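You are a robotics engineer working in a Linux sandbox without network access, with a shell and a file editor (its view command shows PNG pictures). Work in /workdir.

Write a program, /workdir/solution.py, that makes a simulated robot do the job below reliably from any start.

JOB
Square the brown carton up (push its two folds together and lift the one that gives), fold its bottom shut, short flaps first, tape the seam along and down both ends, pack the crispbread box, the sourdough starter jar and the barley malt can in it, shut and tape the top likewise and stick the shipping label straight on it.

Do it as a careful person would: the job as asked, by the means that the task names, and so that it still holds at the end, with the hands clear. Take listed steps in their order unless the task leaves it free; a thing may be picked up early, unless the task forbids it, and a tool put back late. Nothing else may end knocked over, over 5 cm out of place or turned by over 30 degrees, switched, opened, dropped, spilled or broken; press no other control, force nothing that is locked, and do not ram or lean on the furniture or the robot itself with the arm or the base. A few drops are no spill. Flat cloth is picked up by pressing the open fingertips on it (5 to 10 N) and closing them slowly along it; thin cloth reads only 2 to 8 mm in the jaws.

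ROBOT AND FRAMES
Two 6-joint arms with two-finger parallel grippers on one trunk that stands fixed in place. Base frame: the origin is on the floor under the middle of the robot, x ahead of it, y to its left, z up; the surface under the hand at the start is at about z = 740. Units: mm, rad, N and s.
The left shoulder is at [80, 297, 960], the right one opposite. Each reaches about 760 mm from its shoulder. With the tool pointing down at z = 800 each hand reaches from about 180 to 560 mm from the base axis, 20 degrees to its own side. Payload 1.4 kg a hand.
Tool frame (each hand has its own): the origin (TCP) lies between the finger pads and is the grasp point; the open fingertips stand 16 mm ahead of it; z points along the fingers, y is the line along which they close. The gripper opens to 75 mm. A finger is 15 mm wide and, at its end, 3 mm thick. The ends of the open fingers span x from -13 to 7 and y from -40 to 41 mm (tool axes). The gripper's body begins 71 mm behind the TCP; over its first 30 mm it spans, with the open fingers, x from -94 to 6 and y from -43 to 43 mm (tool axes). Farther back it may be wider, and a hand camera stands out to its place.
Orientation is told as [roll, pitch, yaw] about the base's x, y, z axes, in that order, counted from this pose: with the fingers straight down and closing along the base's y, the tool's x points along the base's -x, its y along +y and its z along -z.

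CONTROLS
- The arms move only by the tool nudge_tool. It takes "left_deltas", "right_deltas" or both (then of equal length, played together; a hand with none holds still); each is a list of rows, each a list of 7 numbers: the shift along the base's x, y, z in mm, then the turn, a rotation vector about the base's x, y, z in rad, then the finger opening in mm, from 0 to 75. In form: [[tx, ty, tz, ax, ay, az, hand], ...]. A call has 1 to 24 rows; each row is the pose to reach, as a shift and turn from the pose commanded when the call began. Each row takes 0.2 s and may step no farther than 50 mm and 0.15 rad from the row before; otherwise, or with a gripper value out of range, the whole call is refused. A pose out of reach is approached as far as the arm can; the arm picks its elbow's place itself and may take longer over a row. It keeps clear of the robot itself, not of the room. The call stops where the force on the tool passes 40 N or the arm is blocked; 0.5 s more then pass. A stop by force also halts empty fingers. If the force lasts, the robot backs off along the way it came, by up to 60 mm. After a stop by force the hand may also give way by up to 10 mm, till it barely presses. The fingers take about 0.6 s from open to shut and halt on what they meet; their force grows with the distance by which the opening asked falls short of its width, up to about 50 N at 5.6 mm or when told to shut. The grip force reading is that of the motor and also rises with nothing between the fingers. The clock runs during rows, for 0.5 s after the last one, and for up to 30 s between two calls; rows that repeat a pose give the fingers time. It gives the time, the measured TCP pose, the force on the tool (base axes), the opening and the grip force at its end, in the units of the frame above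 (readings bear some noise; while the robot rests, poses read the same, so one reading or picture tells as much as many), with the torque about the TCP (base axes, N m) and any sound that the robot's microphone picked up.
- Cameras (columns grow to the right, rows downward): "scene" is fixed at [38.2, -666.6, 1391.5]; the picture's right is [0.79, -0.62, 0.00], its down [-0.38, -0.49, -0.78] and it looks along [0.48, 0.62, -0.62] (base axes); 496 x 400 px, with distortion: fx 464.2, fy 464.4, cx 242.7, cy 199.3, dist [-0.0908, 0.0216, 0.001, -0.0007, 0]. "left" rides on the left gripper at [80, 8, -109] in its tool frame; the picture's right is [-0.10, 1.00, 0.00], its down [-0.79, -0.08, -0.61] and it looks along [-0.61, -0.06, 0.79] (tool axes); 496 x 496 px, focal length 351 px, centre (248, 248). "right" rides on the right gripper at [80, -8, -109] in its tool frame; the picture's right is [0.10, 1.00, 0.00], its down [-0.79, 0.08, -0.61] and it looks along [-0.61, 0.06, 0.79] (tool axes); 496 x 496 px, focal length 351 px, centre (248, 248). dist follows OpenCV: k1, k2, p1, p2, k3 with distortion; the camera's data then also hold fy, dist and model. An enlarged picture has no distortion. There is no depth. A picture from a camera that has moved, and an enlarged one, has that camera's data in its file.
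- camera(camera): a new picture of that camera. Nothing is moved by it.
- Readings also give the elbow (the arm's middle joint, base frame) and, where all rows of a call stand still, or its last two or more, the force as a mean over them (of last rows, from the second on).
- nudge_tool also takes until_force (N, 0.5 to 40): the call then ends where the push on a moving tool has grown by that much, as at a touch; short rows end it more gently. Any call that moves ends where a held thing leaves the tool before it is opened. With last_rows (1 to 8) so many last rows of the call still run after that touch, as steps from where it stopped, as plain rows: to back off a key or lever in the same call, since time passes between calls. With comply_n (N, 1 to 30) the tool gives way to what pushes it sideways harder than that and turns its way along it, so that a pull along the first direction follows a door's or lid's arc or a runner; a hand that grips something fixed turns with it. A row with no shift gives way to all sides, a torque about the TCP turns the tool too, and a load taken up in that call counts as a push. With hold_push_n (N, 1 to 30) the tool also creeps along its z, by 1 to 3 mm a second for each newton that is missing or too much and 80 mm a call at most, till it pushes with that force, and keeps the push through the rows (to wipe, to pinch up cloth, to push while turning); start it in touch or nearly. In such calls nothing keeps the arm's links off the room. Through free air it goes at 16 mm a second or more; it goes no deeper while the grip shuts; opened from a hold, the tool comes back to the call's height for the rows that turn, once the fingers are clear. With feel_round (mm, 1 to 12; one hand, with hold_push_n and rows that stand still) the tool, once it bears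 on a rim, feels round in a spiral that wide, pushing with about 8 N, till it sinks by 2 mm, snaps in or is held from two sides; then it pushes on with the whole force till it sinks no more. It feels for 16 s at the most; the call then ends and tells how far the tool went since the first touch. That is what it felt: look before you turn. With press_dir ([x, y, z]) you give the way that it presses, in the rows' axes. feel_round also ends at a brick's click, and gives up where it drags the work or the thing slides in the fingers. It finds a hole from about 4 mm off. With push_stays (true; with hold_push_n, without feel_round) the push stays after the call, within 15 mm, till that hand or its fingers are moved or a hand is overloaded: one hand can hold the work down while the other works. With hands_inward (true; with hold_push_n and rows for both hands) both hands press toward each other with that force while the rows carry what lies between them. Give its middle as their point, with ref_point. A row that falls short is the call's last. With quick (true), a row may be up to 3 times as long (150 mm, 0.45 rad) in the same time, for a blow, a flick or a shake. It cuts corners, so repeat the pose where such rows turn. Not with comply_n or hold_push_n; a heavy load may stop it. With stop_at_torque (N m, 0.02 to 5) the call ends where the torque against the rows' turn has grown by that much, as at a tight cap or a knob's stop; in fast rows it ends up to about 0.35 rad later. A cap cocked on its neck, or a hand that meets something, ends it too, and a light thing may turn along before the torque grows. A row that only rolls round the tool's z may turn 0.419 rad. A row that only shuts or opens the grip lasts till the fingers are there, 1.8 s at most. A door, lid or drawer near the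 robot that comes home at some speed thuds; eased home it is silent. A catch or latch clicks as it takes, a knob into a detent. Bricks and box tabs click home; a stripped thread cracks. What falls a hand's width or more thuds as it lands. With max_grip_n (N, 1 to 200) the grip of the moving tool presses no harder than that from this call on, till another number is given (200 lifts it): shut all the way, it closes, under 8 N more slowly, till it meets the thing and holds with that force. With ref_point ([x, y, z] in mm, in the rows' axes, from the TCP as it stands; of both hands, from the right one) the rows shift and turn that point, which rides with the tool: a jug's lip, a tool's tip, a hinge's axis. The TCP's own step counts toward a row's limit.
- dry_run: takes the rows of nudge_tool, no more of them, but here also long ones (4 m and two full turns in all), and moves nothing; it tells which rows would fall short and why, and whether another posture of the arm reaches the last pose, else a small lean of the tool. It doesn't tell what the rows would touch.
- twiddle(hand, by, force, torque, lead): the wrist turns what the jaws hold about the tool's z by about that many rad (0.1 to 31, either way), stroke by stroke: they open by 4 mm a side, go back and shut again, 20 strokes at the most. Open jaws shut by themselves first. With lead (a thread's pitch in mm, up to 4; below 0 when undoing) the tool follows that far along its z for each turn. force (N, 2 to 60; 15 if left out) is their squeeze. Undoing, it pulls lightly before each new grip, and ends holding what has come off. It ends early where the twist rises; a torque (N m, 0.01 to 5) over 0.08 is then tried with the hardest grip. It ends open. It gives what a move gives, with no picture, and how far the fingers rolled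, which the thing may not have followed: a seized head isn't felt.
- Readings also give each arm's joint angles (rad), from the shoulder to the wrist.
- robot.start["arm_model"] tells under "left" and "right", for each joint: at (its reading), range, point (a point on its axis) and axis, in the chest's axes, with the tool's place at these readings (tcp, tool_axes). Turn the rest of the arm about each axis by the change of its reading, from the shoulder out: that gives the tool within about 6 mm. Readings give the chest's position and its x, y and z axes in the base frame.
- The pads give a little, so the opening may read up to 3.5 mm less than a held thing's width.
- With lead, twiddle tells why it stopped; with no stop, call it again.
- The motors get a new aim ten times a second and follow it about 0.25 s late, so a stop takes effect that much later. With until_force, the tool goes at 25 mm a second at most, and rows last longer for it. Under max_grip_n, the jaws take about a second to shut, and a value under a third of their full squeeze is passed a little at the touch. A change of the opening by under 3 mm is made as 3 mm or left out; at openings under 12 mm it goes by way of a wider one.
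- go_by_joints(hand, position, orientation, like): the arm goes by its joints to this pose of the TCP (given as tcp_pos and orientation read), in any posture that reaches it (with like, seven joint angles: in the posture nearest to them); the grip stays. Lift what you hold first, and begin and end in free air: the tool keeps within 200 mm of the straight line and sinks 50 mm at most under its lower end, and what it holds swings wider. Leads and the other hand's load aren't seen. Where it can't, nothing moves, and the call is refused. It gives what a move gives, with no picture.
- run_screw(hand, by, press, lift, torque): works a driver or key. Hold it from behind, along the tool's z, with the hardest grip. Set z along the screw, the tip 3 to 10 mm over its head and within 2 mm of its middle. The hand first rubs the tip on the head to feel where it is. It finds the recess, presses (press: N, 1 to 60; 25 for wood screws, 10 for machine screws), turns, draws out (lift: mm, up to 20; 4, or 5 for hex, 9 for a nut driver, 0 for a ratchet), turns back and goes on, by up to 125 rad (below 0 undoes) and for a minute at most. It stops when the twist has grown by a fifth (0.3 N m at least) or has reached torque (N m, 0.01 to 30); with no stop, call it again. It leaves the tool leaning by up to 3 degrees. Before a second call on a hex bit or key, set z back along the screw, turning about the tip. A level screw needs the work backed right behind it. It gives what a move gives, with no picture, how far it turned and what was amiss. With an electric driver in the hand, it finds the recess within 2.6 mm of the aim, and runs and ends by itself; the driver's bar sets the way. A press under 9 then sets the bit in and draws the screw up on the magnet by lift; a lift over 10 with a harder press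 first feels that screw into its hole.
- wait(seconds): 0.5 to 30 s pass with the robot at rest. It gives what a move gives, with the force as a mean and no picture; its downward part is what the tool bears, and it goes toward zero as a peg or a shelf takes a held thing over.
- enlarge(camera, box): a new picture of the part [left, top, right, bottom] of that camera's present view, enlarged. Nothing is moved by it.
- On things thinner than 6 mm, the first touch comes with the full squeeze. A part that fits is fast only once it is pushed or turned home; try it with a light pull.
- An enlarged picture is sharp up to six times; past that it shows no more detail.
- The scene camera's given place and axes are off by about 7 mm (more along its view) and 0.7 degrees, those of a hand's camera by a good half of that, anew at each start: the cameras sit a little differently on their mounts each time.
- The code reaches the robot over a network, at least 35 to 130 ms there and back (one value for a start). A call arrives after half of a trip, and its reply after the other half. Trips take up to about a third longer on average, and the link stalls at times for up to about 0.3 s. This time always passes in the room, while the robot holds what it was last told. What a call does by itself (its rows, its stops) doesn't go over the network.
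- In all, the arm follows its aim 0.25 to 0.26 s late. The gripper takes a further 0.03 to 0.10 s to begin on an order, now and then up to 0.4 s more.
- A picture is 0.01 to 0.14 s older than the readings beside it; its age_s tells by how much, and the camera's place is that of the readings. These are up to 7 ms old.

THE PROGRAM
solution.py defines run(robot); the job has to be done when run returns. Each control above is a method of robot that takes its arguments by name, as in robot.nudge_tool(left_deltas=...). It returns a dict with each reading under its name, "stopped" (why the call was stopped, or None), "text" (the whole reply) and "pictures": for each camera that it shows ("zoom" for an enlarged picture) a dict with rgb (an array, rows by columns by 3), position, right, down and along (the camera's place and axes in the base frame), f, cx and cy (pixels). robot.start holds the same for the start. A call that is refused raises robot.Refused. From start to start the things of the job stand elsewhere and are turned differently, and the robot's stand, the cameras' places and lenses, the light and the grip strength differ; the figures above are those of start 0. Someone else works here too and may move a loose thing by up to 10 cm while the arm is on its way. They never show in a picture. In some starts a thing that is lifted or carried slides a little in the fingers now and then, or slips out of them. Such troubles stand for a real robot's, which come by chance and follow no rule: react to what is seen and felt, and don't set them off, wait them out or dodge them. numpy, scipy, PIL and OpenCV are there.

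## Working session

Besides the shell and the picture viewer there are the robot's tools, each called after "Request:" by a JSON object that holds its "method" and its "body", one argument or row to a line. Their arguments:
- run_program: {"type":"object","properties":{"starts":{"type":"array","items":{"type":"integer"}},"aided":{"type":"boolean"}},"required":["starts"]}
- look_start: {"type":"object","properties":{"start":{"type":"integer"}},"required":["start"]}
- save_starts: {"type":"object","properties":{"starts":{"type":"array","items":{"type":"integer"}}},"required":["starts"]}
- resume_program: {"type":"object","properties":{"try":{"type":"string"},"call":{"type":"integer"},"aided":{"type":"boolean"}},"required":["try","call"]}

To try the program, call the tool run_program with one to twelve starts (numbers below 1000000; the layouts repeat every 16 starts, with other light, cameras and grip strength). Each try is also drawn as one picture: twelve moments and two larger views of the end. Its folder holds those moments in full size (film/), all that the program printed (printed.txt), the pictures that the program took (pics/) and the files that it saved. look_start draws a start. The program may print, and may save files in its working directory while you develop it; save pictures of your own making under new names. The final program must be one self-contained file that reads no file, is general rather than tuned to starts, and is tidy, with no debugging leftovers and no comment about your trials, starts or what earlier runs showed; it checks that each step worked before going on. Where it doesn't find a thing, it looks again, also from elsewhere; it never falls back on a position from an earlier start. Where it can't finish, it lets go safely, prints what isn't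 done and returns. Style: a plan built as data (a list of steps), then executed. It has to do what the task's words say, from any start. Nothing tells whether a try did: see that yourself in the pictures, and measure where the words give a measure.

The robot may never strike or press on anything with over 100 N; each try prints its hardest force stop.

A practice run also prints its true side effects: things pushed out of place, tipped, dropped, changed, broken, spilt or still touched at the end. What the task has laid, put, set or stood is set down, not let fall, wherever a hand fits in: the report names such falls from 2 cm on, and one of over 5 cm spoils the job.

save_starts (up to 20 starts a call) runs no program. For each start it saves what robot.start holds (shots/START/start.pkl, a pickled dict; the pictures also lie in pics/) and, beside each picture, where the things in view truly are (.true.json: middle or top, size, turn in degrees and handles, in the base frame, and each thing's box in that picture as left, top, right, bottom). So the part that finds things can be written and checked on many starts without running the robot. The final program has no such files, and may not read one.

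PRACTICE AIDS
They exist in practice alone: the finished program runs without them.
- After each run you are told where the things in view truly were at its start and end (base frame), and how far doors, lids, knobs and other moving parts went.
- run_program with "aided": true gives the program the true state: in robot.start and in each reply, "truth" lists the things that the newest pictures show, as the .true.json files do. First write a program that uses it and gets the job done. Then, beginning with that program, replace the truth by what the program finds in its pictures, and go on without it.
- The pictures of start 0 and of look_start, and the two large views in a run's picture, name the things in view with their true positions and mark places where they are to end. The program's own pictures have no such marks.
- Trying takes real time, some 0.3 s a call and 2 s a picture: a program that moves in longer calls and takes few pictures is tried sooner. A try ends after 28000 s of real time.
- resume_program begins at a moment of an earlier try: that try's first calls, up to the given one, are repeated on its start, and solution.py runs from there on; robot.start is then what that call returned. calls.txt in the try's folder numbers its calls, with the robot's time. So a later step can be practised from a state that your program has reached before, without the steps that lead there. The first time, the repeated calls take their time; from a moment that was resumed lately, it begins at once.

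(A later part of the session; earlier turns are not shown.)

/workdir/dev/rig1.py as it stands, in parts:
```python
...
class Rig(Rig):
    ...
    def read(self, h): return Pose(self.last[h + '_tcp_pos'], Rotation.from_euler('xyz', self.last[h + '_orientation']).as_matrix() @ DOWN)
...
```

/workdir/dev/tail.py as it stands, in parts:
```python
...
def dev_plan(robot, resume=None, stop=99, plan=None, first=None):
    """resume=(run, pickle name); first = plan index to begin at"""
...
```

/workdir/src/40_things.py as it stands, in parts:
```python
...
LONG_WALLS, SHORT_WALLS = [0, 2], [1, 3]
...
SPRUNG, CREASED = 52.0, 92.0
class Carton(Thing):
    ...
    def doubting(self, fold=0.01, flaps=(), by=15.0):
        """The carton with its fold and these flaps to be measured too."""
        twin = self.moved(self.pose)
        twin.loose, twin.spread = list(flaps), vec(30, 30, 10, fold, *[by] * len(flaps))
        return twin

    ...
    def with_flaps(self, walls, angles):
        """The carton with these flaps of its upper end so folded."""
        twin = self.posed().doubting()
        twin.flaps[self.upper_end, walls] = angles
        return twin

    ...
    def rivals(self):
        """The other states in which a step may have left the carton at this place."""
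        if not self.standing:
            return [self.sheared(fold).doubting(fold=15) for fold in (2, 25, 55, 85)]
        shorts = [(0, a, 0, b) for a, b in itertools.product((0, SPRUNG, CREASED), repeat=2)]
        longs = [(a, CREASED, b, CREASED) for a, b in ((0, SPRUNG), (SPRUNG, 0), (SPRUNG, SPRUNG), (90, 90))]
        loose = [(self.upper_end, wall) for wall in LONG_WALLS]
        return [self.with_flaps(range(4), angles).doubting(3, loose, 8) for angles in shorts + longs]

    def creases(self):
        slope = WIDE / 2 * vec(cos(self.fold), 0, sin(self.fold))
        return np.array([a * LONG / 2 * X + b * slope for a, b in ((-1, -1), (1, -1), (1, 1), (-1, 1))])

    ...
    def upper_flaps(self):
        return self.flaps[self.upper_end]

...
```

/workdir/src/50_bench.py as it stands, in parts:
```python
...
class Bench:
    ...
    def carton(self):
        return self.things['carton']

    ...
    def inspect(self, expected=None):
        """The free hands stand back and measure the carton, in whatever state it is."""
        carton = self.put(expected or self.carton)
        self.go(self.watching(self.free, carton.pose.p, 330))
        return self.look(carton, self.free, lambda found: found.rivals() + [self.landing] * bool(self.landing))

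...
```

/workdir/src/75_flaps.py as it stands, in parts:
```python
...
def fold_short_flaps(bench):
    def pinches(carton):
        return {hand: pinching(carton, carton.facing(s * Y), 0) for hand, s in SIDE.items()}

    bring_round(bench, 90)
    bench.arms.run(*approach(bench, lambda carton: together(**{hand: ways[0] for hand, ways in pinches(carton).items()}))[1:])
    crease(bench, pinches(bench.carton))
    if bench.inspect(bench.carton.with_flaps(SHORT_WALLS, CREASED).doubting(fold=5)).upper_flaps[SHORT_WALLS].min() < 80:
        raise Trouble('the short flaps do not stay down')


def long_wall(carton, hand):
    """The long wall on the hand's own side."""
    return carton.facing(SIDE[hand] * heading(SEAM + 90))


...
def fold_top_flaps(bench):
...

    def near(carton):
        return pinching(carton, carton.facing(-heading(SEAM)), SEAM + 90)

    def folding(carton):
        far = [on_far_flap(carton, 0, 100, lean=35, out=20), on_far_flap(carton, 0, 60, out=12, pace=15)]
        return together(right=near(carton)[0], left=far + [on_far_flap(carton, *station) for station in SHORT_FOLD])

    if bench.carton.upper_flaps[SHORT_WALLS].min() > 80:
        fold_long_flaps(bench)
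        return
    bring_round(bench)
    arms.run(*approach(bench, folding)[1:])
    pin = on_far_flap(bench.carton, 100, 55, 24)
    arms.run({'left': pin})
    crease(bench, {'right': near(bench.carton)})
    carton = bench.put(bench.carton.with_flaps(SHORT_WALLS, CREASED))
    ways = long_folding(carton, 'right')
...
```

```bash
cd /workdir; cat src/70_carton.py; cat dev/tail.py
```

```text
# ---------------------------------------------------------------- squaring the carton up

HALF_OPEN = 15.0


def leaning(hand, point, yaw, side, lean=8):
    """Tool axes that lean forward as far as it takes to reach a point with the fingertips."""
    while lean < 45 and joints_for(hand, placed(point, down(yaw, lean, side)))[1] < 0.25:
        lean += 4
    return down(yaw, lean, side)


def lies_ready(carton, site):
    return abs(wrap(carton.pose.yaw + 90)) < 7 and norm((carton.pose.p - site)[:2]) < 18


def flat_shift(carton, site):
    """Stages in which two fingertips take the flat carton by opposite edges toward the site, and its track."""
    askew = wrap(carton.pose.yaw + 90)
    if abs(askew) <= 45:
        across, angle = -185 * X, -askew
    else:
        across = max((125.6 * Y, -125.6 * Y, 185 * X, -185 * X), key=lambda v: (carton.pose.R @ unit(v))[1])
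        slant = wrap(bearing(carton.pose.R @ across) - 90)
        angle = float(np.clip(math.copysign(36, askew) - askew, -54 - slant, 54 - slant))
    toward_robot = np.cross(Z, unit(across)) * np.clip(carton.pose.p[0] - 440, 0, 38)
    there = Pose(level(site, carton.pose.p[2]), carton.pose.R)
    poses = [carton.pose, carton.pose.toward(there, 0.5), there] + [there.turned(Z, angle * k / 4) for k in range(1, 5)]

    def stage(pose, out, height, force, pace):
        ways = {}
        for hand, s in SIDE.items():
            inward = -s * pose.R @ unit(across)
            point = level(pose(s * across + toward_robot) - (2.5 + out) * inward, TABLE + 2 + height)
            R = leaning(hand, point, 0.6 * wrap(bearing(pose.R @ across) - 90), -12 * s)
            ways[hand] = Way(placed(point, R), 0, force * inward, pace=pace)
        return ways

    return [stage(poses[0], 14, 50, 0, 30), stage(poses[0], 14, 12, 0, 15), stage(poses[0], 12, 0, 0, 5),
            *[stage(pose, 0, 0, 5, 5 if pose is poses[0] else 9) for pose in poses],
            stage(poses[-1], 10, 2, 0, 5), stage(poses[-1], 16, 60, 0, 15)], [carton.moved(pose) for pose in poses]


def approach(bench, plan, name='carton', leeway=35.0):
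    """Brings the hands to the first stage of a plan made for a thing, and makes sure that it is still there."""
    for _ in range(4):
        thing = bench.things[name]
        stages = plan(thing)
        bench.go(stages[0])
        shift, angle = bench.look(thing, [hand for hand in bench.free if hand in stages[0]]).pose.gap_to(thing.pose)
        if shift + 100 * angle > leeway:
            break
        if shift + 100 * angle < 12:
            return plan(bench.things[name])
    raise Trouble(f'the {name} does not stay put')


def lay_ready(bench):
    """Slides the flat carton to the site, with a fold toward each hand."""
    for _ in range(6):
        if bench.inspect().fold > HALF_OPEN or lies_ready(bench.carton, bench.flat_site):
            return
        stages = approach(bench, lambda carton: flat_shift(carton, bench.flat_site)[0])
        bench.arms.run(*stages[:2])
        bench.arms.settle(*HANDS)
        bench.arms.run(*stages[2:])
        bench.put(flat_shift(bench.carton, bench.flat_site)[1][-1])
    raise Trouble('the flat carton does not come round')


HOOK_GAP = 40.0
LOWER_TIP, UPPER_TIP = TIP - HOOK_GAP / 2 * Y, TIP + HOOK_GAP / 2 * Y


def squaring(carton, height=9.5):
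    """Stages: the left fingertips stop one fold, the right ones push the other at that height, lift it and bend it over."""
    along, middle = heading(carton.pose.yaw), level(carton.sheared(0).pose.p, TABLE)
    axes = {'left': down(carton.pose.yaw + 90, 8, -30), 'right': down(carton.pose.yaw + 90, 8, 30)}

    def stop(out, above, force=0.0, pace=5):
        push = force * along - (1.5 * Z if force else 0)
        return Way(placed(middle - (186 + out) * along + above * Z, axes['left']), 0, push, pace=pace)

    def prise(out, above, force=0.0, pace=4, rest=0):
        point = middle + (185 + out) * along + (height + above) * Z
        return Way(placed(point, axes['right'], LOWER_TIP), HOOK_GAP, -force * along, LOWER_TIP, pace, rest)

    def bend(fold, push=0.0, seat=0.0, above=0.0, pace=6, rest=0):
        wall = cos(fold) * along + sin(fold) * Z
        point = middle + 38 * along + WIDE * wall + (CARD + 2 + above) * Z
        return Way(placed(point, axes['right'], LOWER_TIP), HOOK_GAP, -push * along - seat * wall, LOWER_TIP, pace, rest)

    stages = [{'left': stop(10, 50), 'right': prise(16, 40)}, {'left': stop(8, 14, pace=15), 'right': prise(14, 10, pace=15)},
              {'left': stop(7, 7), 'right': prise(10, 0, rest=1)}, {'left': stop(2, 2), 'right': prise(3, 0)},
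              {'left': stop(0, 2, 6), 'right': prise(0, 0, 6, rest=2)},
              {'left': stop(0, 2, 22), 'right': prise(0, 0, 22, rest=1)},
              {'left': stop(0, 2, 22), 'right': prise(-4, 25, 22, 3)},
              {'left': stop(0, 2, 18), 'right': prise(-11, 48, 18, 4, rest=1)}]
    if carton.fold > HALF_OPEN:
        stages = [{'left': stop(10, 50), 'right': bend(carton.fold, above=45)},
                  {'left': stop(7, 7), 'right': bend(carton.fold, above=10)}, {'left': stop(2, 2), 'right': bend(carton.fold)}]
    stages += [{'left': stop(0, 2, push + seat * cos(fold)), 'right': bend(fold, push, seat)} for fold, push, seat in
               ((35, 6, 7), (48, 5, 6), (60, 4.5, 6), (75, 4, 6), (90, 4, 6), (102, 4, 7)) if fold > carton.fold]
    stages += [{'left': stop(25, 20, pace=10)}, {'left': stop(70, 90, pace=30)}, {'left': stop(90, 170, pace=30)}]
    stages += [{'right': bend(fold, 5.5, 7, rest=3 * (fold > 135))} for fold in (114, 126, 137)]
    stages += [{'right': bend(fold, 0.5, 3, pace=5)} for fold in (125, 112, 100, 88)]
    stages += [{'right': bend(87, above=above, pace=pace)} for above, pace in ((10, 4), (50, 20))]
    return stages


def prise_open(bench):
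    """Pushes the folds together till the right one comes up, and gives the stages that follow."""
    arms, height = bench.arms, 9.5

    def span():
        return norm(arms.tip('left') - arms.pose('right')(LOWER_TIP))

    for _ in range(5):
        stages = approach(bench, lambda carton: squaring(carton, height))
        arms.run(*stages[1:3])
        arms.settle('right')
        arms.run(*stages[3:5])
        if span() < 362:
            height -= 2
        else:
            arms.run(stages[5])
            pushed = span()
            arms.run(*stages[6:8])
            if span() < pushed - 2:
                return stages[8:]
            height += 1.5
        arms.run(*stages[4:2:-1], stages[1])
    raise Trouble('the carton does not open')


def is_square(carton):
    return abs(carton.fold - 90) < 15


def square_up(bench):
    if not is_square(bench.carton):
        bench.arms.run(*(approach(bench, squaring)[1:] if bench.carton.fold > HALF_OPEN else prise_open(bench)))
        bench.inspect(bench.carton.sheared(85).doubting(fold=15))
    if not is_square(bench.carton):
        raise Trouble('the carton is not square')


# ---------------------------------------------------------------- turning it over and round

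SEAM = 32.0


def squeezing(half, point, line, lean, squeeze=0.0, weight=0.0, out=0.0, pace=12):
    """The stage that has closed fingertips on two walls, `half` to either side of a point on the bearing `line`."""
    return {hand: Way(placed(point + s * (half + out) * heading(line), down(line - 90, lean, -35 * s)), 0,
                      -s * squeeze * heading(line) - weight * Z, pace=pace) for hand, s in SIDE.items()}


def leftward(direction):
    """The bearing of a line, taken toward the robot's left."""
    return 90 + wrap(bearing(direction) - 90, 180)


def tumbling(carton, axis, angle, offset, goal):
    """Stages that tip the carton over by that angle, away from the robot, and the carton after them.

    Closed fingertips press the two walls across `axis`, at `offset` along the carton's y, and it swings between them.
    """
    half, depth = (LONG / 2 + CARD, WIDE / 2 + CARD) if axis[0] else (WIDE / 2 + CARD, LONG / 2 + CARD)
    across, stage = leftward(carton.pose.R @ axis), functools.partial(squeezing, half)
    landed = carton.posed(Pose(goal, carton.pose.turned(heading(across), angle).turned(Z, 90 - across).R))
    start, end = carton.pose(offset * Y), landed.pose(offset * Y)
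    pivot = level(end - depth * X, TABLE)
    high = TABLE + norm(end - pivot) + 20

    def arc(tilt):
        return pivot + turn(Y, -tilt) @ (end - pivot)

    stages = [stage(start + 15 * Z, across, 42, out=32), stage(start, across, 42, out=12), stage(start, across, 42, 5, pace=4)]
    if angle == 90:
        stages += [stage(start + 50 * Z, across, 30, 5), stage(level(start, high), across, 8, 5)]
    else:
        stages += [stage(level(start, high), across, 42, 5), stage(level(arc(25), high), 90, 42, 5)]
    stages += [stage(level(arc(25), high), 90, -6, squeeze) for squeeze in (5, 3.5)]
    stages += [stage(arc(tilt) + tilt / 4 * Z, 90, -6, 4.5, 1.5 * (tilt == 0), pace=6) for tilt in (25, 16, 8, 0)]
    return stages + [stage(end, 90, -6, out=8, pace=4), stage(end + 5 * Z, 90, -6, out=35)], landed.doubting(fold=5)


def tumble(bench, end_up, axis, angle, offset):
    """Tips the carton over in the air and sets it down with that end up."""
    def is_over():
        return bench.carton.standing and bench.carton.upper_end == end_up

    if not is_over():
        if bench.carton.standing:
            bring_round(bench)
        goal = level(vec(max(455.0, bench.edge + (100 if axis[0] else 135)), 0), TABLE)
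        stages = approach(bench, lambda carton: tumbling(carton, axis, angle, offset, goal)[0])
        before, bench.landing = bench.carton, tumbling(bench.carton, axis, angle, offset, goal)[1]
        bench.arms.run(*stages[1:])
        landed, bench.landing = bench.landing, before
        bench.inspect(landed)
    if not is_over():
        raise Trouble('the carton has not gone over')
    bench.landing = None


def sliding(carton, goal):
    """Stages in which closed fingertips take the standing carton by its long walls and slide it to the goal pose."""
    def stage(pose, squeeze=0.0, out=0.0, above=0.0, pace=9):
        return squeezing(WIDE / 2 + CARD, pose.p + (15 + above) * Z, leftward(pose.R @ Z), 30, squeeze, 0, out, pace)

    return [stage(carton.pose, out=32, above=15), stage(carton.pose, out=12), stage(carton.pose, 6, pace=4),
            *[stage(carton.pose.toward(goal, share), 6) for share in (0.25, 0.5, 0.75, 1)],
            stage(goal, out=8, pace=4), stage(goal, out=35, above=5)]


def swivelling(carton, goal, hand, wall, shift, yaw, lean):
    """Stages in which a hand takes a standing long flap by its edge and slides the carton to the goal pose."""
    hinge = carton.hinge(carton.upper_end, wall)
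    grip = Pose(hinge((0, shift, FLAP - 12)), down(bearing(hinge.R[:, 1]) + yaw, lean))
    poses = [carton.pose.toward(goal, share) * carton.pose.inv() * grip for share in (0.25, 0.5, 0.75, 1)]
    ways = [Way(backed_off(grip), 50), Way(grip, 50, pace=12, rest=1), Way(grip, 0, rest=5)]
    ways += [Way(pose.shifted(2 * Z), 0, pace=12) for pose in poses]
    return [{hand: way} for way in ways + [Way(poses[-1], 0, rest=1), Way(poses[-1], 50, rest=4), Way(backed_off(poses[-1]), 50)]]


def site_for(bench, carton, seam):
    return Pose(level(bench.site + 40 * cos(seam) * Y, carton.pose.p[2]), turn(Z, wrap(seam - carton.pose.yaw, 180)) @ carton.pose.R)


def at_site(bench, seam=SEAM):
    shift, angle = bench.carton.pose.gap_to(site_for(bench, bench.carton, seam))
    return shift < 25 and angle < (0.11 if seam == SEAM else 0.22)


def bring_round(bench, seam=SEAM):
    """Brings the standing carton to the site, with its long walls on the bearing `seam`, unless it is there."""
    for _ in range(4):
        if at_site(bench, seam):
            return
        carton, goal = bench.carton, site_for(bench, bench.carton, seam)
        if max(abs(wrap(carton.pose.yaw, 180)), seam) < 50 or carton.upper_flaps[LONG_WALLS].max() > 20:
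            stages = approach(bench, lambda seen: sliding(seen, goal))
        else:
            hand, *hold = max(itertools.product(HANDS, LONG_WALLS, (-70, -35, 0, 35, 70), (0, 180), (15, 28, 42)), key=lambda choice: min(
                40.0, bench.ease(swivelling(carton, goal, *choice), ['carton'])) - 0.03 * abs(choice[2]))
            bench.go({OTHER[hand]: HOME[OTHER[hand]]})
            stages = approach(bench, lambda seen: swivelling(seen, goal, hand, *hold))
        bench.arms.run(*stages[1:])
        bench.inspect(bench.carton.moved(goal).doubting(fold=5))
    raise Trouble('the carton does not come round')


# ================================================================ DEV ONLY
import pickle, sys, time, glob, os, traceback
np.set_printoptions(precision=1, suppress=True, linewidth=170)
sys.modules.setdefault(__name__, sys.modules.get(__name__) or type(sys)(__name__))
class Dev:
    n = 0; truth = {}; seen = set(); log = []; t0 = time.time(); arms = None
def f1(v): return '[' + ' '.join('%.1f' % x for x in np.ravel(v)) + ']'
def note(r):
    Dev.seen = set()
    for t in r.get('truth') or []:
        k = t['name'].replace('brown carton ', ''); Dev.truth[k] = t; Dev.seen.add(k)
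_call = Arms.call
def call(self, control, **kw):
    Dev.arms = self
    r = _call(self, control, **kw); Dev.n += 1; note(r)
    for l in r['text'].split('\n'):
        if control not in ('camera', 'enlarge') and l.strip() and not l.startswith(('clock', 'left_', 'right_', 'chest', 'right joints allow', 'left joints allow', 'truth', 'stops so')): print(f'  [{Dev.n}] >>', l[:170])
    return r
Arms.call = call
_rows = Arms.rows_for
def rows_for(self, steps):
    for h in HANDS:
        rooms = [joints_for(h, s[h].pose) for s in steps if h in s]
        if rooms and min(r for _, r in rooms) < 0.0: q, r = min(rooms, key=lambda a: a[1]); print(f'  !! {h} room {r:.2f} q', ' '.join('%.2f' % x for x in q))
    return _rows(self, steps)
Arms.rows_for = rows_for
class Pick(pickle.Pickler):
    def reducer_override(self, o):
        return NotImplemented
    def persistent_id(self, o):
        if isinstance(o, type) and o.__name__ in globals() and globals()[o.__name__] is o and o.__module__ == __name__: return o.__name__
        if Dev.arms is not None and o is Dev.arms.robot: return 'ROBOT'
class Unpick(pickle.Unpickler):
    def persistent_load(self, k): return Dev.robot if k == 'ROBOT' else globals()[k]
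def dump(o, path):
    with open(path, 'wb') as f: Pick(f).dump(o)
def undump(path):
    return Unpick(open(path, 'rb')).load()
def view_state(self):
    d = dict(self.__dict__); d['maps'] = {}; d['rgb'] = np.round(self.rgb - 4).clip(0, 255).astype(np.uint8); return d
def view_set(self, d):
    self.__dict__.update(d); self.rgb = self.rgb.astype(np.float32) + 4
View.__getstate__ = view_state; View.__setstate__ = view_set
def show(tag='', hands=HANDS):
    a = Dev.arms
    for h in hands:
        m = a.pose(h); g = a.aim(h)
        print(f"[{Dev.n}] {tag} {h[0]} tip={f1(m(TIP))} e={f1(m.p - g.p)} eR={f1(np.degrees(rotvec(m.R @ g.R.T)))} F={f1(a.force(h))} gap={a.opening(h)}")
def true_carton():
    t = Dev.truth; k = [k for k in ('back wall', 'left wall', 'right wall') if k in Dev.seen]
    if not k: return None
    ey = -unit(t[k[0]]['axis']); ex = None
    for f, sg in (('back bottom flap', 1), ('front bottom flap', -1), ('back top flap', -1), ('front top flap', 1)):
        if f in Dev.seen: ex = sg * unit(t[f]['axis'])
    if ex is None: return None
    ex = unit(ex - ey * (ex @ ey)); R = np.column_stack([ex, ey, np.cross(ex, ey)])
    a = t[k[0]]['now'] if k[0] != 'back wall' else 180 - t[k[0]]['now']
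    off = {'back wall': vec(75 * cos(a), 0, 75 * sin(a) + 1.75), 'left wall': vec(-110 - 1.75 * sin(a), 0, 1.75 * cos(a)), 'right wall': vec(110 + 1.75 * sin(a), 0, -1.75 * cos(a))}[k[0]]
    return Pose(vec(*t[k[0]]['centre']) - R @ off, R), a
def box(tag=''):
    t = Dev.truth; T = true_carton()
    s = ' '.join(f"{''.join(w[0] for w in k.split())}={t[k]['now']:.0f}{'' if k in Dev.seen else '?'}" for k in sorted(t) if 'now' in t[k] and 'flap' in k and abs(t[k]['now']) > 3)
    print(f"[{Dev.n}] {tag} true", (f"{f1(T[0].p)} ex{(T[0].R[:,0]*100).round().astype(int)} ey{(T[0].R[:,1]*100).round().astype(int)} yaw {T[0].yaw:.1f} fold {T[1]:.0f}" if T else '-'), s)
def true_of(name):
    for k, t in Dev.truth.items():
        if name in k and 'goal' not in k and 'centre' in t: return f"{t['centre']} y{t.get('yaw')} t{t.get('tilt')}{'' if k in Dev.seen else '(old)'}"
def draw(thing, views, errors):
    out = []
    for v in views:
        im = np.ascontiguousarray((v.rgb - 4).clip(0, 255).astype(np.uint8)); e = v.eye(errors)
        for th in (thing if isinstance(thing, list) else [thing]):
            o = Outline(v, e, th.parts(), 4.0)
            for p in o.uv:
                if 0 <= p[0] < im.shape[1] and 0 <= p[1] < im.shape[0]: cv2.circle(im, (int(p[0]), int(p[1])), 1, (0, 255, 0), -1)
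        s = 496 / max(im.shape[:2]); im = cv2.resize(im, None, fx=s, fy=s); c = np.zeros((496, 496, 3), np.uint8); c[:im.shape[0], :im.shape[1]] = im[:496, :496]; out.append(c)
    return out
def sheet(ims, path='/workdir/tmp/a.png', cols=4, scale=1.0):
    cols = min(cols, len(ims)); ims = ims + [0 * ims[0]] * (-len(ims) % cols)
    W = np.vstack([np.hstack(ims[i:i + cols]) for i in range(0, len(ims), cols)])
    cv2.imwrite(path, cv2.resize(W, None, fx=scale, fy=scale, interpolation=cv2.INTER_AREA)[:, :, ::-1])
def begin(robot):
    sys.stdout = open('log.txt', 'w', buffering=1); Dev.robot = robot; Dev.t0 = time.time(); note(robot.start)
Dev.split = False; Dev.sheets = True; Dev.mock = False
def truth_line(th):
    if th.name == 'carton':
        T = true_carton(); s = f"carton {f1(th.pose.p)} yaw {th.pose.yaw:.1f} fold {th.fold:.0f} flaps {th.flaps.round().astype(int).tolist()}"
        if T: s += f" | err {f1(th.pose.p - T[0].p)} {np.degrees(th.pose.gap_to(T[0])[1]):.1f}deg fold {T[1]:.0f} " + ' '.join(f"{''.join(w[0] for w in k.split()[:2])}={t['now']:.0f}{'' if k in Dev.seen else '?'}" for k, t in sorted(Dev.truth.items()) if 'now' in t and 'flap' in k and abs(t['now']) > 3)
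        return s
    k = {'tape gun': 'red tape gun', 'label feeder': 'shipping label'}.get(th.name, th.name); t = Dev.truth.get(k)
    return f"{th.name} {f1(th.pose.p)} yaw {th.pose.yaw:.1f}" + (f" | err {f1(th.pose.p - t['centre'])} yaw {t.get('yaw')} tilt {t.get('tilt')}{'' if k in Dev.seen else ' (old)'}" if t else '')
_measure = Bench.measure
def measure(self, thing, views, *a, **k):
    r = _measure(self, thing, views, *a, **k)
    print(f'[{Dev.n}] see', (truth_line(r) + f' m={r.match:.2f} moved {r.pose.gap_to(thing.pose)[0]:.0f}') if r else f'{thing.name} NOT FOUND; expected ' + truth_line(thing))
    if Dev.sheets: sheet(draw(r or thing, views, self.arms.errors), f'see{Dev.n:03d}.jpg', scale=0.8)
    for h, th in self.held.items():
        if th.name in Dev.seen: print('   held', truth_line(th.moved(self.arms.pose(h) * th.pose)), 'my tilt %.0f' % np.degrees(np.arccos((self.arms.pose(h) * th.pose).R[2, 2])))
    return r
Bench.measure = measure
_lih = Bench.look_in_hand
def look_in_hand(self, hand, cameras):
    before = self.held[hand].pose; fit = self.eyes.fit; got = []
    def spy(thing, views, *a, **k): r = fit(thing, views, *a, **k); got.append((r, thing, views)); return r
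    self.eyes.fit = spy
    try: r = _lih(self, hand, cameras)
    finally: del self.eyes.fit
    w = r.moved(self.arms.pose(hand) * r.pose); ms = [round(g[0].match, 2) if g[0] else 0 for g in got]; got = got[int(np.argmax(ms))]; print('   fits', ms)
    print(f'[{Dev.n}] in {hand}', truth_line(w), 'my tilt %.1f' % np.degrees(np.arccos(w.pose.R[2, 2])), 'grip at', f1(r.pose.inv().p), 'change', f1(r.pose.p - before.p), f1(np.degrees(rotvec(r.pose.R @ before.R.T))), 'm=%.2f doubt %s' % (got[0].match, f1(got[0].doubt)) if got[0] else 'NOT FOUND', 'gap', self.arms.opening(hand))
    if Dev.sheets: sheet(draw(w, got[2], self.arms.errors), f'see{Dev.n:03d}.jpg', scale=0.8)
    return r
Bench.look_in_hand = look_in_hand
_run = Arms.run
def run_stages(self, *stages, **k):
    contact = any(norm(w.force) > 0 for s in stages for w in s.values())
    if Dev.split and contact and len(stages) > 1:
        for s in stages: _run(self, s, **k); show('', list(s)); box(true_of('tape gun') if 'left' in s and self.load['left'].weight > 4 else '')
    else:
        try: _run(self, *stages, **k)
        finally:
            if not Dev.mock and (contact or Dev.split or len(stages) < 4): show('', [h for h in HANDS if any(h in s for s in stages)])
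Arms.run = run_stages
def refresh(bench):
    for proto in (GUN, FEEDER, *GOODS):
        for th in [*bench.things.values(), *bench.held.values()]:
            if th.name == proto.name and np.allclose(th.high, proto.high) and th.period == proto.period: th.__dict__.update(proto.__dict__, pose=th.pose)
    if not hasattr(bench, 'homes'):
        bench.homes = {GUN.name: bench.gun_home}; bench.lost = set(); bench.packed = set(bench.packed); bench.sights = []; bench.landing = None
def dev_plan(robot, resume=None, stop=99, plan=None, first=None):
    """resume=(run, pickle name); first = plan index to begin at"""
    begin(robot); plan = list(plan or PLAN); first = first or 0
    if resume:
        bench, Dev.n, Dev.truth = undump(glob.glob(f'/workdir/runs/{resume[0]}*/step{resume[1]}.pkl')[0]); Dev.arms = bench.arms
        refresh(bench)
        if not first and plan == list(PLAN): first = int(str(resume[1]).split('_')[0])
    else: bench = Bench(robot); Dev.arms = bench.arms
    began, times = [], collections.Counter()
    def mark(k, name):
        bench.arms.reply = {a: b for a, b in bench.arms.reply.items() if a != 'pictures'}
        sights, bench.sights = bench.sights, []
        dump((bench, Dev.n, Dev.truth), f'step{k}{"_%d" % times[k] if times[k] else ""}.pkl'); times[k] += 1; bench.sights = sights
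        print(f"== step {k} after call {Dev.n} clock {bench.arms.reply['clock']} real {time.time() - Dev.t0:.0f}", name)
    def wrapped(k, step):
        def action(b, **kw):
            if k < first and not began: return
            began.append(k); mark(k, step.name)
            try: step.action(b, **kw)
            except Exception as e:
                print('TROUBLE', k, repr(e)[:150], ' < '.join(f'{f.name}:{f.lineno}' for f in traceback.extract_tb(e.__traceback__)[:0:-1])); box(); raise
            if step.action is survey:
                print('edge', bench.edge, 'ends', f1(bench.ends))
                for th in bench.things.values(): print('  ', truth_line(th), 'm=%.2f' % th.match)
        return step._replace(action=action)
    try: left = carry_out(bench, [wrapped(k, s) for k, s in enumerate(plan[:stop])], (Trouble, robot.Refused, ValueError))
    except Exception: print('Error', traceback.format_exc()[-900:]); left = ['crash']
    mark(min(stop, len(plan)) if not left else 99, 'END' + (' FAILED' if left else ''))
    return bench
_recover = recover
def recover(bench):
    print(f'== recover after call {Dev.n}'); _recover(bench); print('   recovered; held', {h: t.name for h, t in bench.held.items()}, 'packed', bench.packed)
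_check_tape = check_tape
def tape_log(bench):
    carton = bench.carton
    strip = [(along, 1) for along in range(-100, 101, 20)] + [(LONG / 2 + CARD, -drop) for drop in (15, 25, 35)]
    for name, acr in (('on', (-12, -6, 6, 12)), ('off', (-55, -48, 48, 55))):
        spots = carton.lid()(np.array([[(along, across, height) for across in acr] for along, height in strip]))
        for v in bench.sights: print('   tape', name, v.camera, (100 * np.nan_to_num(bench.eyes.shade([v], spots, 'orange')).mean(1)).astype(int))
def check_tape(bench):
    try: _check_tape(bench)
    except Trouble as e:
        print('TROUBLE (ignored)', e)
    tape_log(bench)
PLAN = [s._replace(action=check_tape) if s.action is _check_tape else s for s in PLAN]
def tell(b):
    for g in GOODS:
        t = Dev.truth.get(g.name); print('   ', g.name, f1(b.carton.floor().inv()(vec(*t['centre']))), true_of(g.name))
    box()
    sheet(sum([draw(b.carton, [b.eyes.hand_view(h)], b.arms.errors) for h in HANDS], []) + draw(b.carton, [b.eyes.scene_view(b.carton.pose.p, 400)], b.arms.errors), f'see{Dev.n:03d}.jpg', scale=0.8)
TELL = Step('tell', tell); SPLIT = Step('split', lambda b: setattr(Dev, 'split', True)); UNSPLIT = Step('unsplit', lambda b: setattr(Dev, 'split', False))
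def go_on(robot, run, k, steps): return dev_plan(robot, resume=(run, k), plan=[TELL] * 50 + list(steps), first=50)
def snap(b, cam, point, width, name):
    """an enlarged picture round a point"""
    a = b.arms
    if cam == 'scene': v = b.eyes.scene_view(point, width)
    else:
        v = b.eyes.hand_view(cam)
        if width:
            uv, d = v.pixels(v.eye(a.errors), point); s = min(496, v.focal * width / float(d)); c = np.clip(uv - s / 2, 0, 496 - s)
            v = View(a, cam, a.call('enlarge', camera=cam, box=[int(k) for k in (*c, *(c + s))])['pictures']['zoom'], b.eyes.whites)
    cv2.imwrite(f'snap{Dev.n:03d}_{name}.png', (v.rgb - 4).clip(0, 255).astype(np.uint8)[:, :, ::-1]); return v
def lab(tag=''):
    t = Dev.truth['shipping label']; print(f'[{Dev.n}] {tag} label', {k: v for k, v in t.items() if k not in ('name', 'box')}, 'shipping label' in Dev.seen, 'feeder', true_of('label feeder'), Dev.arms.heard); Dev.arms.heard = ''
```

```bash
cd /workdir; python3 - <<'E'
import re
p='src/40_things.py'; s=open(p).read()
old=s[s.index("        shorts = [(0, a, 0, b)"):s.index("    def creases(self)")]
new='''        loose = [(self.upper_end, wall) for wall in LONG_WALLS]
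        return [self.with_flaps(LONG_WALLS, angles).doubting(3, loose, 8)
                for angles in (*itertools.product((0, SPRUNG), repeat=2), (90, 90))]

'''
s=s.replace(old,new); open(p,'w').write(s)
p='src/75_flaps.py'; s=open(p).read()
old=s[s.index("    if bench.inspect(bench.carton.with_flaps(SHORT_WALLS, CREASED).doubting(fold=5))"):s.index("\n\ndef long_wall")]
s=s.replace(old,"    bench.inspect(bench.carton.with_flaps(SHORT_WALLS, CREASED).doubting(fold=5))\n")
s=s.replace("    if bench.carton.upper_flaps[SHORT_WALLS].min() > 80:\n","    if bench.carton.upper_flaps[LONG_WALLS].max() > 20:\n")
open(p,'w').write(s)
E
cat > dev/exp.py <<'E'
def run(robot):
    dev_plan(robot)
E
dev/build; python3 dev/dry.py 0 | tail -5; cat src/80_tape.py src/85_pack.py src/87_label.py
```

```text
2559 lines
dry 0 calls 474 pictures 137 sim s 830 cpu 30


# ---------------------------------------------------------------- the tape gun

GUN_GRIP = {'right': Pose((-105, HANDLE_Y, 2), tool_axes(vec(sin(35), 0, -cos(35)), -X)),
            'left': Pose((-50, HANDLE_Y, 0), tool_axes(vec(sin(10), 0, cos(10)), X))}
HANDOVER = placed(vec(420, -140, 1110), turn(Y, 45) @ turn(X, 90), vec(-75, HANDLE_Y, 0))


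def hand_over(bench, giver):
    """The other hand takes the gun by its handle from the opposite side."""
    arms, taker = bench.arms, OTHER[giver]
    bench.go({giver: HANDOVER * bench.held[giver].pose.inv()}, pace=25)
    bench.go({taker: Way(backed_off(HANDOVER * GUN_GRIP[taker], 70), 60)})
    gun = bench.look_in_hand(giver, HANDS)
    grip = arms.pose(giver) * gun.pose * GUN_GRIP[taker]
    arms.run({taker: Way(backed_off(grip, 35), pace=15)}, {taker: Way(grip, pace=10, rest=1)})
    arms.settle(taker)
    arms.grip([taker], 0, GUN.width)
    if not bench.grips(taker, GUN):
        raise Trouble('the fingers have missed the tape gun')
    bench.hold(taker, gun, arms.pose(taker).inv() * arms.pose(giver) * gun.pose)
    bench.release(giver)
    arms.run({hand: Way(arms.aim(hand)) for hand in HANDS})
    arms.grip([giver], 60)
    arms.run({giver: Way(backed_off(arms.aim(giver), 70), pace=15)})


def pick_gun(bench):
    bench.go({'left': HOME['left']})
    take(bench, 'right', bench.things[GUN.name], GUN_GRIP['right'], 60)
    bench.lift('right', 25)
    bench.look_in_hand('right', ['right'])


def put_gun_back(bench):
    def astray():
        shift, angle = bench.things[GUN.name].pose.gap_to(home)
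        return shift > 25 or angle > 0.25

    if 'left' in bench.held:
        hand_over(bench, 'left')
        bench.go({'left': HOME['left']})
    home = bench.homes[GUN.name]
    if not bench.held and astray():
        pick_gun(bench)
    if bench.held:
        bench.go({'right': home.shifted(30 * Z) * bench.held['right'].pose.inv()}, pace=25)
        bench.go({'right': home.shifted(30 * Z) * bench.look_in_hand('right', ['right']).pose.inv()})
        set_down(bench, 'right', home, 60)
        bench.look(bench.things[GUN.name], ['right'])
    if astray():
        raise Trouble('the tape gun is not back in its place')


def fetch_gun(bench):
    """The right hand picks the gun up and gives it to the left one, once the carton stands ready."""
    if not at_site(bench):
        put_gun_back(bench)
        bring_round(bench)
    if not bench.held:
        pick_gun(bench)
    if 'right' in bench.held:
        hand_over(bench, 'right')


# The roller's middle is that far from the lid's middle when it is on an end wall, and that high when it is on the lid.
ON_END, ON_LID, TAIL = LONG / 2 + CARD + 12, 12.0, 46.0
GUN_TILT = ((-100, -20, 60, 100, ON_END, ON_END + 45), (-84, -96, -115, -127, -135, -122))


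class Stroke:
    """Runs the gun's roller up the far end, along the seam and down the near end, in the lid's axes.

    The arm gives so much that a hard-pressed roller would shoot round the edges, so it eases off there.
    """

    def __init__(self, bench):
        self.arms, self.lid, self.gun = bench.arms, bench.carton.lid(), bench.held['left'].pose
        self.torn = False

    def way(self, along, height, forward=0.0, downward=0.0, pace=8):
        R = self.lid.R @ turn(Y, -np.interp(along, *GUN_TILT)) @ turn(X, -90)
        return Way(placed(self.lid((along, 0, height)), R, ROLLER) * self.gun.inv(), None,
                   self.lid.R @ vec(forward, 0, -downward), self.gun(ROLLER), pace)

    def roll(self, *stations):
        """Takes the roller through the stations and tells how far along and how high it then is."""
        self.arms.run(*[{'left': self.way(*station)} for station in stations])
        return self.lid.inv()((self.arms.pose('left') * self.gun)(ROLLER))[::2]

    def begin(self):
        along, _ = self.roll((-ON_END - 14, -TAIL, 0, 0, 15), (-ON_END - 3, -TAIL, 0, 0, 4), (-ON_END, -TAIL, 5.5))
        if abs(along + ON_END) > 20:
            raise Trouble('the roller does not find the far end')
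        self.lid = self.lid * Pose((along + ON_END) * X)
        self.roll((-ON_END, -10, 5.5), (-ON_END - 2, -8), (-ON_END - 2, 8), (12 - ON_END, ON_LID + 9), (-101, ON_LID + 4, 0, 0, 4))
        if 'rip' not in self.arms.heard:
            raise Trouble('the tape does not take on the far end')
        self.roll((-101, ON_LID, 0, 7), (-60, ON_LID, 0.8, 7), (-28, ON_LID, 0.8, 7))

    def finish(self):
        self.roll((103, ON_LID, 0.8, 5.5))
        for beyond in range(3, 25, 3):
            along, height = self.roll((ON_END + beyond, -14, 0, 0, 4))
            if along > ON_END:
                break
        else:
            raise Trouble('the roller does not come over the near edge')
        self.roll((ON_END + 4, min(height, -17), 0, 0, 4), (ON_END, min(height, -17), -5.5), (ON_END, -TAIL, -5.5))
        self.torn = 'snap' in self.arms.heard
        self.roll((ON_END + 15, -TAIL), (ON_END + 40, 0, 0, 0, 15), (ON_END + 45, 75, 0, 0, 15))


def straddling(carton, height, gap, force=0.0, pace=5):
    """The Way that has the right hand's open fingertips on both long flaps."""
    lid = carton.lid()
    return {'right': Way(placed(lid((66, 0, height + 2)), down(lid.yaw + 180, 40)), gap, -force * Z, pace=pace)}


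def pinning(carton, height, force=0.0, pace=10):
    """The Way that has the right hand's closed fingertips on the lid, beside the tape."""
    lid = carton.lid()
    return {'right': Way(placed(lid((-5, 58, height + 2)), down(lid.yaw + 158, 20, 40)), 0, -force * Z, pace=pace)}


def tape(bench):
    """The right hand keeps the flaps shut, and later the carton still, while the left one lays the tape."""
    arms = bench.arms
    approach(bench, lambda carton: [{**straddling(carton, 75, 66), 'left': Stroke(bench).way(-ON_END - 25, 50)}])
    bench.look_in_hand('left', ['right'])
    carton, stroke = bench.carton, Stroke(bench)
    arms.run(*[straddling(carton, *station) for station in ((42, 66, 0, 12), (25, 62, 8), (8, 54, 14), (0, 50, 22))])
    if arms.tip('right')[2] > carton.lid().p[2] + 12:
        raise Trouble('the flaps do not shut')
    bench.put(carton.with_flaps(range(4), 90))
    arms.heard = ''
    stroke.begin()
    arms.run(straddling(carton, 0, 50), straddling(carton, 40, 50, pace=15))
    bench.go({'right': Way(HOME['right'], 0)})
    stroke.roll(*[(along, ON_LID, 0.8, 7) for along in (20, 60, 92)])
    bench.go(pinning(carton, 40))
    arms.run(pinning(carton, 6), pinning(carton, 0, 18, 4))
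    stroke.finish()
    arms.run(pinning(carton, 0), pinning(carton, 40))
    bench.go({'right': HOME['right']})
    if stroke.torn:
        raise Trouble('the tape has torn on the way')


def check_tape(bench):
    """The flaps stay shut, and tape shows all along the seam and down the near end."""
    carton = bench.inspect()
    strip = [(along, 1) for along in range(-100, 101, 10)] + [(LONG / 2 + CARD, -drop) for drop in (15, 25, 35)]
    spots = carton.lid()(np.array([[(along, across, height) for across in (-12, -6, 6, 12)] for along, height in strip]))
    shades = [np.nan_to_num(bench.eyes.shade([view], spots, 'orange')).mean(1) for view in bench.sights]
    if carton.upper_flaps.min() < 80 or np.sum(np.max(shades, 0) < 0.5) > 2:
        raise Trouble('the seam is not taped from end to end')


# ---------------------------------------------------------------- packing

ASIDE = mirrored(270, 280, 1000, -50, 15, 0)
OVER_FLAPS = 190.0


def best_taken(bench, hand, thing, grip):
    """Of the turns that leave the thing looking the same, the one that suits the grip best."""
    twins = [thing.moved(thing.pose.turned(Z, angle)) for angle in range(0, 360, thing.period or 15)]
    return max(twins, key=lambda twin: min(30.0, grip_ease(bench, hand, twin, grip))
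               - 0.02 * abs(wrap(twin.pose.yaw - bearing(twin.pose.p - FOOT[hand]))))


def handy_spot(bench, hand, good, grip):
    """A free spot near the good where it is easy to take with that grip."""
    others = bench.blocks([good.name])[1:]

    def merit(spot):
        stood = good.moved(lying(*spot, bearing(spot - FOOT[hand])))
        room = min(off_block(stood.pose(good.balls[:, :3]), good.balls[:, 3], *part) for part in others)
        return min(room - 15, grip_ease(bench, hand, stood, grip), 25.0) - 0.03 * norm(spot - good.pose.p)

    return max((vec(x, y, TABLE - good.low[2]) for x in np.arange(bench.edge + 65, 580, 30)
                for y in np.arange(bench.ends[0] + 25, bench.ends[1] - 20, 30) if y * SIDE[hand] > 150), key=merit)


def shows_in_carton(bench, good):
    """Whether the good's colour shows through the carton's mouth in one of the last views."""
    mouth = bench.carton.floor()(np.array([(x, y, 168) for x in range(-104, 105, 4) for y in range(-68, 69, 4)]))
    return max(np.nansum(bench.eyes.shade([view], mouth, good.shapes[0][0]) > 0.6) for view in bench.sights) > 8


def pack(bench, good, hand, lean, entry, place, shift=0.0, tilt=0.0):
    """Lowers a good between the flaps at `entry` (x, y, yaw on the carton's floor) and brings it to `place` (x, y).

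    Tilted, it gets nearer to a long wall than the fingers could bring it upright.
    """
    arms, other = bench.arms, OTHER[hand]
    if good.name in bench.packed:
        return
    bring_round(bench)
    bench.go({other: Way(ASIDE[other], 75)})
    grip = Pose((shift, 0, bench.things[good.name].high[2] - 16), down(0, lean))
    for moves_left in (2, 1, 0):
        good = best_taken(bench, hand, bench.things[good.name], grip)
        if not moves_left or good.upright and grip_ease(bench, hand, good, grip) > 0:
            break
        move_aside(bench, good, handy_spot(bench, hand, good, grip))
    take(bench, hand, good, grip)
    bench.lift(hand, 30)

    def over(carton, height, slant=0.0):
        foot = carton.floor() * lying(*entry[:2], height + good.high[0] * sin(slant), entry[2])
        return {hand: Way(foot * Pose(R=turn(Y, -slant)) * Pose(-good.low[2] * Z) * bench.held[hand].pose.inv(), pace=10)}

    approach(bench, lambda carton: [{**over(carton, OVER_FLAPS, 14), other: Way(ASIDE[other])}])
    floor, ways_in = bench.carton.floor(), [over(bench.carton, *station) for station in ((OVER_FLAPS, 14), (115,), (50,))]
    arms.run(*ways_in)
    if arms.miss(hand) > 20:
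        raise Trouble(f'the {good.name} does not go in')
    goal = floor * lying(*place, -good.low[2], entry[2])
    edge = floor((place[0], place[1] - np.sign(tilt) * good.high[1], 0))
    set_down(bench, hand, goal.turned(floor.R[:, 0], tilt, edge), good.width + 8, 60 * Z)
    bench.packed.add(bench.things.pop(good.name).name)
    arms.run(*ways_in[1::-1])


# ---------------------------------------------------------------- the label

LABEL = Thing('shipping label', FEEDER.shapes[1:], (-57, -38, 0), (57, 38, 1), 180)
HANGING_LABEL = Load(balls=[(x, 0, z, 26) for x in (-20, 20) for z in (30, 60, 90)])
# Where the fingertips go, along the label and above it, as they lay it down from its far end on.
LAYING = ((-24, 85), (-26, 55), (-32, 40), (-38, 25), (-41, 15), (-42, 8))


def at_label(pose, swing, along, height, gap=None, tilt=18, roll=0, pace=7):
    """The Way that has the left hand's jaws over and under the near end of a label with that pose."""
    R = pose.R @ turn(Y, tilt) @ turn(X, roll) @ tool_axes(heading(swing), Y)
    return {'left': Way(placed(pose((along, 0, height)), R), gap, pace=pace)}


def take_label(bench):
    """Pinches the end that stands out from the feeder and peels the label off."""
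    def pinch(feeder, roll, swing, tilt):
        stations = ((-80, 55, 40), (-76, tilt / 6, 40), (-42, tilt / 6, 40), (-36, 25, 0), (-22, 100, 0))
        return [at_label(feeder.pose, swing, *station, tilt, roll, 10) for station in stations]

    def plan(feeder):
        slants = itertools.product((0, -12), (0, -15, -30), (14, 18, 10, 22, 26, 30, 36))
        return max((pinch(feeder, *slant) for slant in slants), key=lambda stages: min(15, bench.ease(stages, [feeder.name])))

    arms = bench.arms
    bring_round(bench)
    bench.go({'right': HOME['right']})
    stages = approach(bench, plan, FEEDER.name, math.inf)
    arms.run(*stages[1:3])
    arms.heard = ''
    arms.grip(['left'], 0)
    pinched = LABEL.moved(arms.aim('left').inv() * bench.things[FEEDER.name].pose)
    arms.run(*stages[3:])
    if 'snap' not in arms.heard and arms.opening('left') < 0.2:
        raise Trouble('the fingers have missed the label')
    bench.held['left'], arms.load['left'] = pinched, HANGING_LABEL


def label_spot(carton):
    """Lengthwise on the left long flap."""
    return carton.lid() * lying(0, -33, 0, 180)


def label_miss(bench, hands):
    """The pose of the label on the lid in the axes of its spot, or None where it is not seen."""
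    label = LABEL.moved(label_spot(bench.carton))
    found = bench.measure(label, bench.views(label, hands))
    return found and label.pose.inv() * found.pose


def on_label(pose, hand, along, across, height, force=0.0):
    """The Way that has closed fingertips on the label."""
    R, low = (down(pose.yaw + 88, 45, -20), 7) if hand == 'right' else (down(pose.yaw - 20, 15), 2)
    return {hand: Way(placed(pose((along, across, height + low)), R), 0, -force * Z, pace=9, rest=2 * (force > 0))}


def lay_label(bench):
    """Lays the label on lightly, so that it can still be put right, and presses its far end before letting go."""
    arms = bench.arms
    if 'left' not in bench.held:
        return
    swing = math.degrees(math.asin(bench.held['left'].pose.R[2, 1]))
    approach(bench, lambda carton: [at_label(label_spot(carton), swing, -24, 110)], leeway=math.inf)
    aim = spot = label_spot(bench.carton)
    for tries_left in (2, 1, 0):
        arms.run(*[at_label(aim, swing, *station) for station in LAYING])
        miss = label_miss(bench, ['left'])
        if not tries_left or miss is None or norm(miss.p) < 8 and abs(miss.yaw) < 3:
            break
        arms.run(*[at_label(aim, swing, *station) for station in LAYING[::-1]])
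        aim = aim * miss.inv()
    bench.go(on_label(spot, 'right', 42, -8, 35))
    arms.run(on_label(spot, 'right', 42, -8, 5), on_label(spot, 'right', 42, -8, 0, 6))
    bench.release('left')
    arms.grip(['left'], 14)
    arms.run(at_label(aim, swing, -62, 11), at_label(aim, swing, -76, 13))
    arms.run(on_label(spot, 'right', 42, -8, 5), on_label(spot, 'right', 42, -8, 35))


def press_label(bench):
    """Dabs the label down all over; a rubbing fingertip would drag the carton along."""
    bench.inspect()
    miss = label_miss(bench, HANDS)
    if miss is None:
        raise Trouble('the label is not on the carton')
    bench.go({'right': HOME['right']})
    approach(bench, lambda carton: [on_label(label_spot(carton) * miss, 'left', 50, 0, 35)])
    pose = label_spot(bench.carton) * miss
    dabs = [(way * along, across) for way, across in ((-1, 0), (1, 25), (-1, -25)) for along in range(-48, 49, 16)]
    bench.arms.run(*[on_label(pose, 'left', *dab, *press) for dab in dabs for press in ((8,), (0, 8), (8,))])
    bench.inspect()
    miss = label_miss(bench, HANDS)
    if miss is None or abs(miss.yaw) > 6:
        raise Trouble('the label is not straight on the carton')
```

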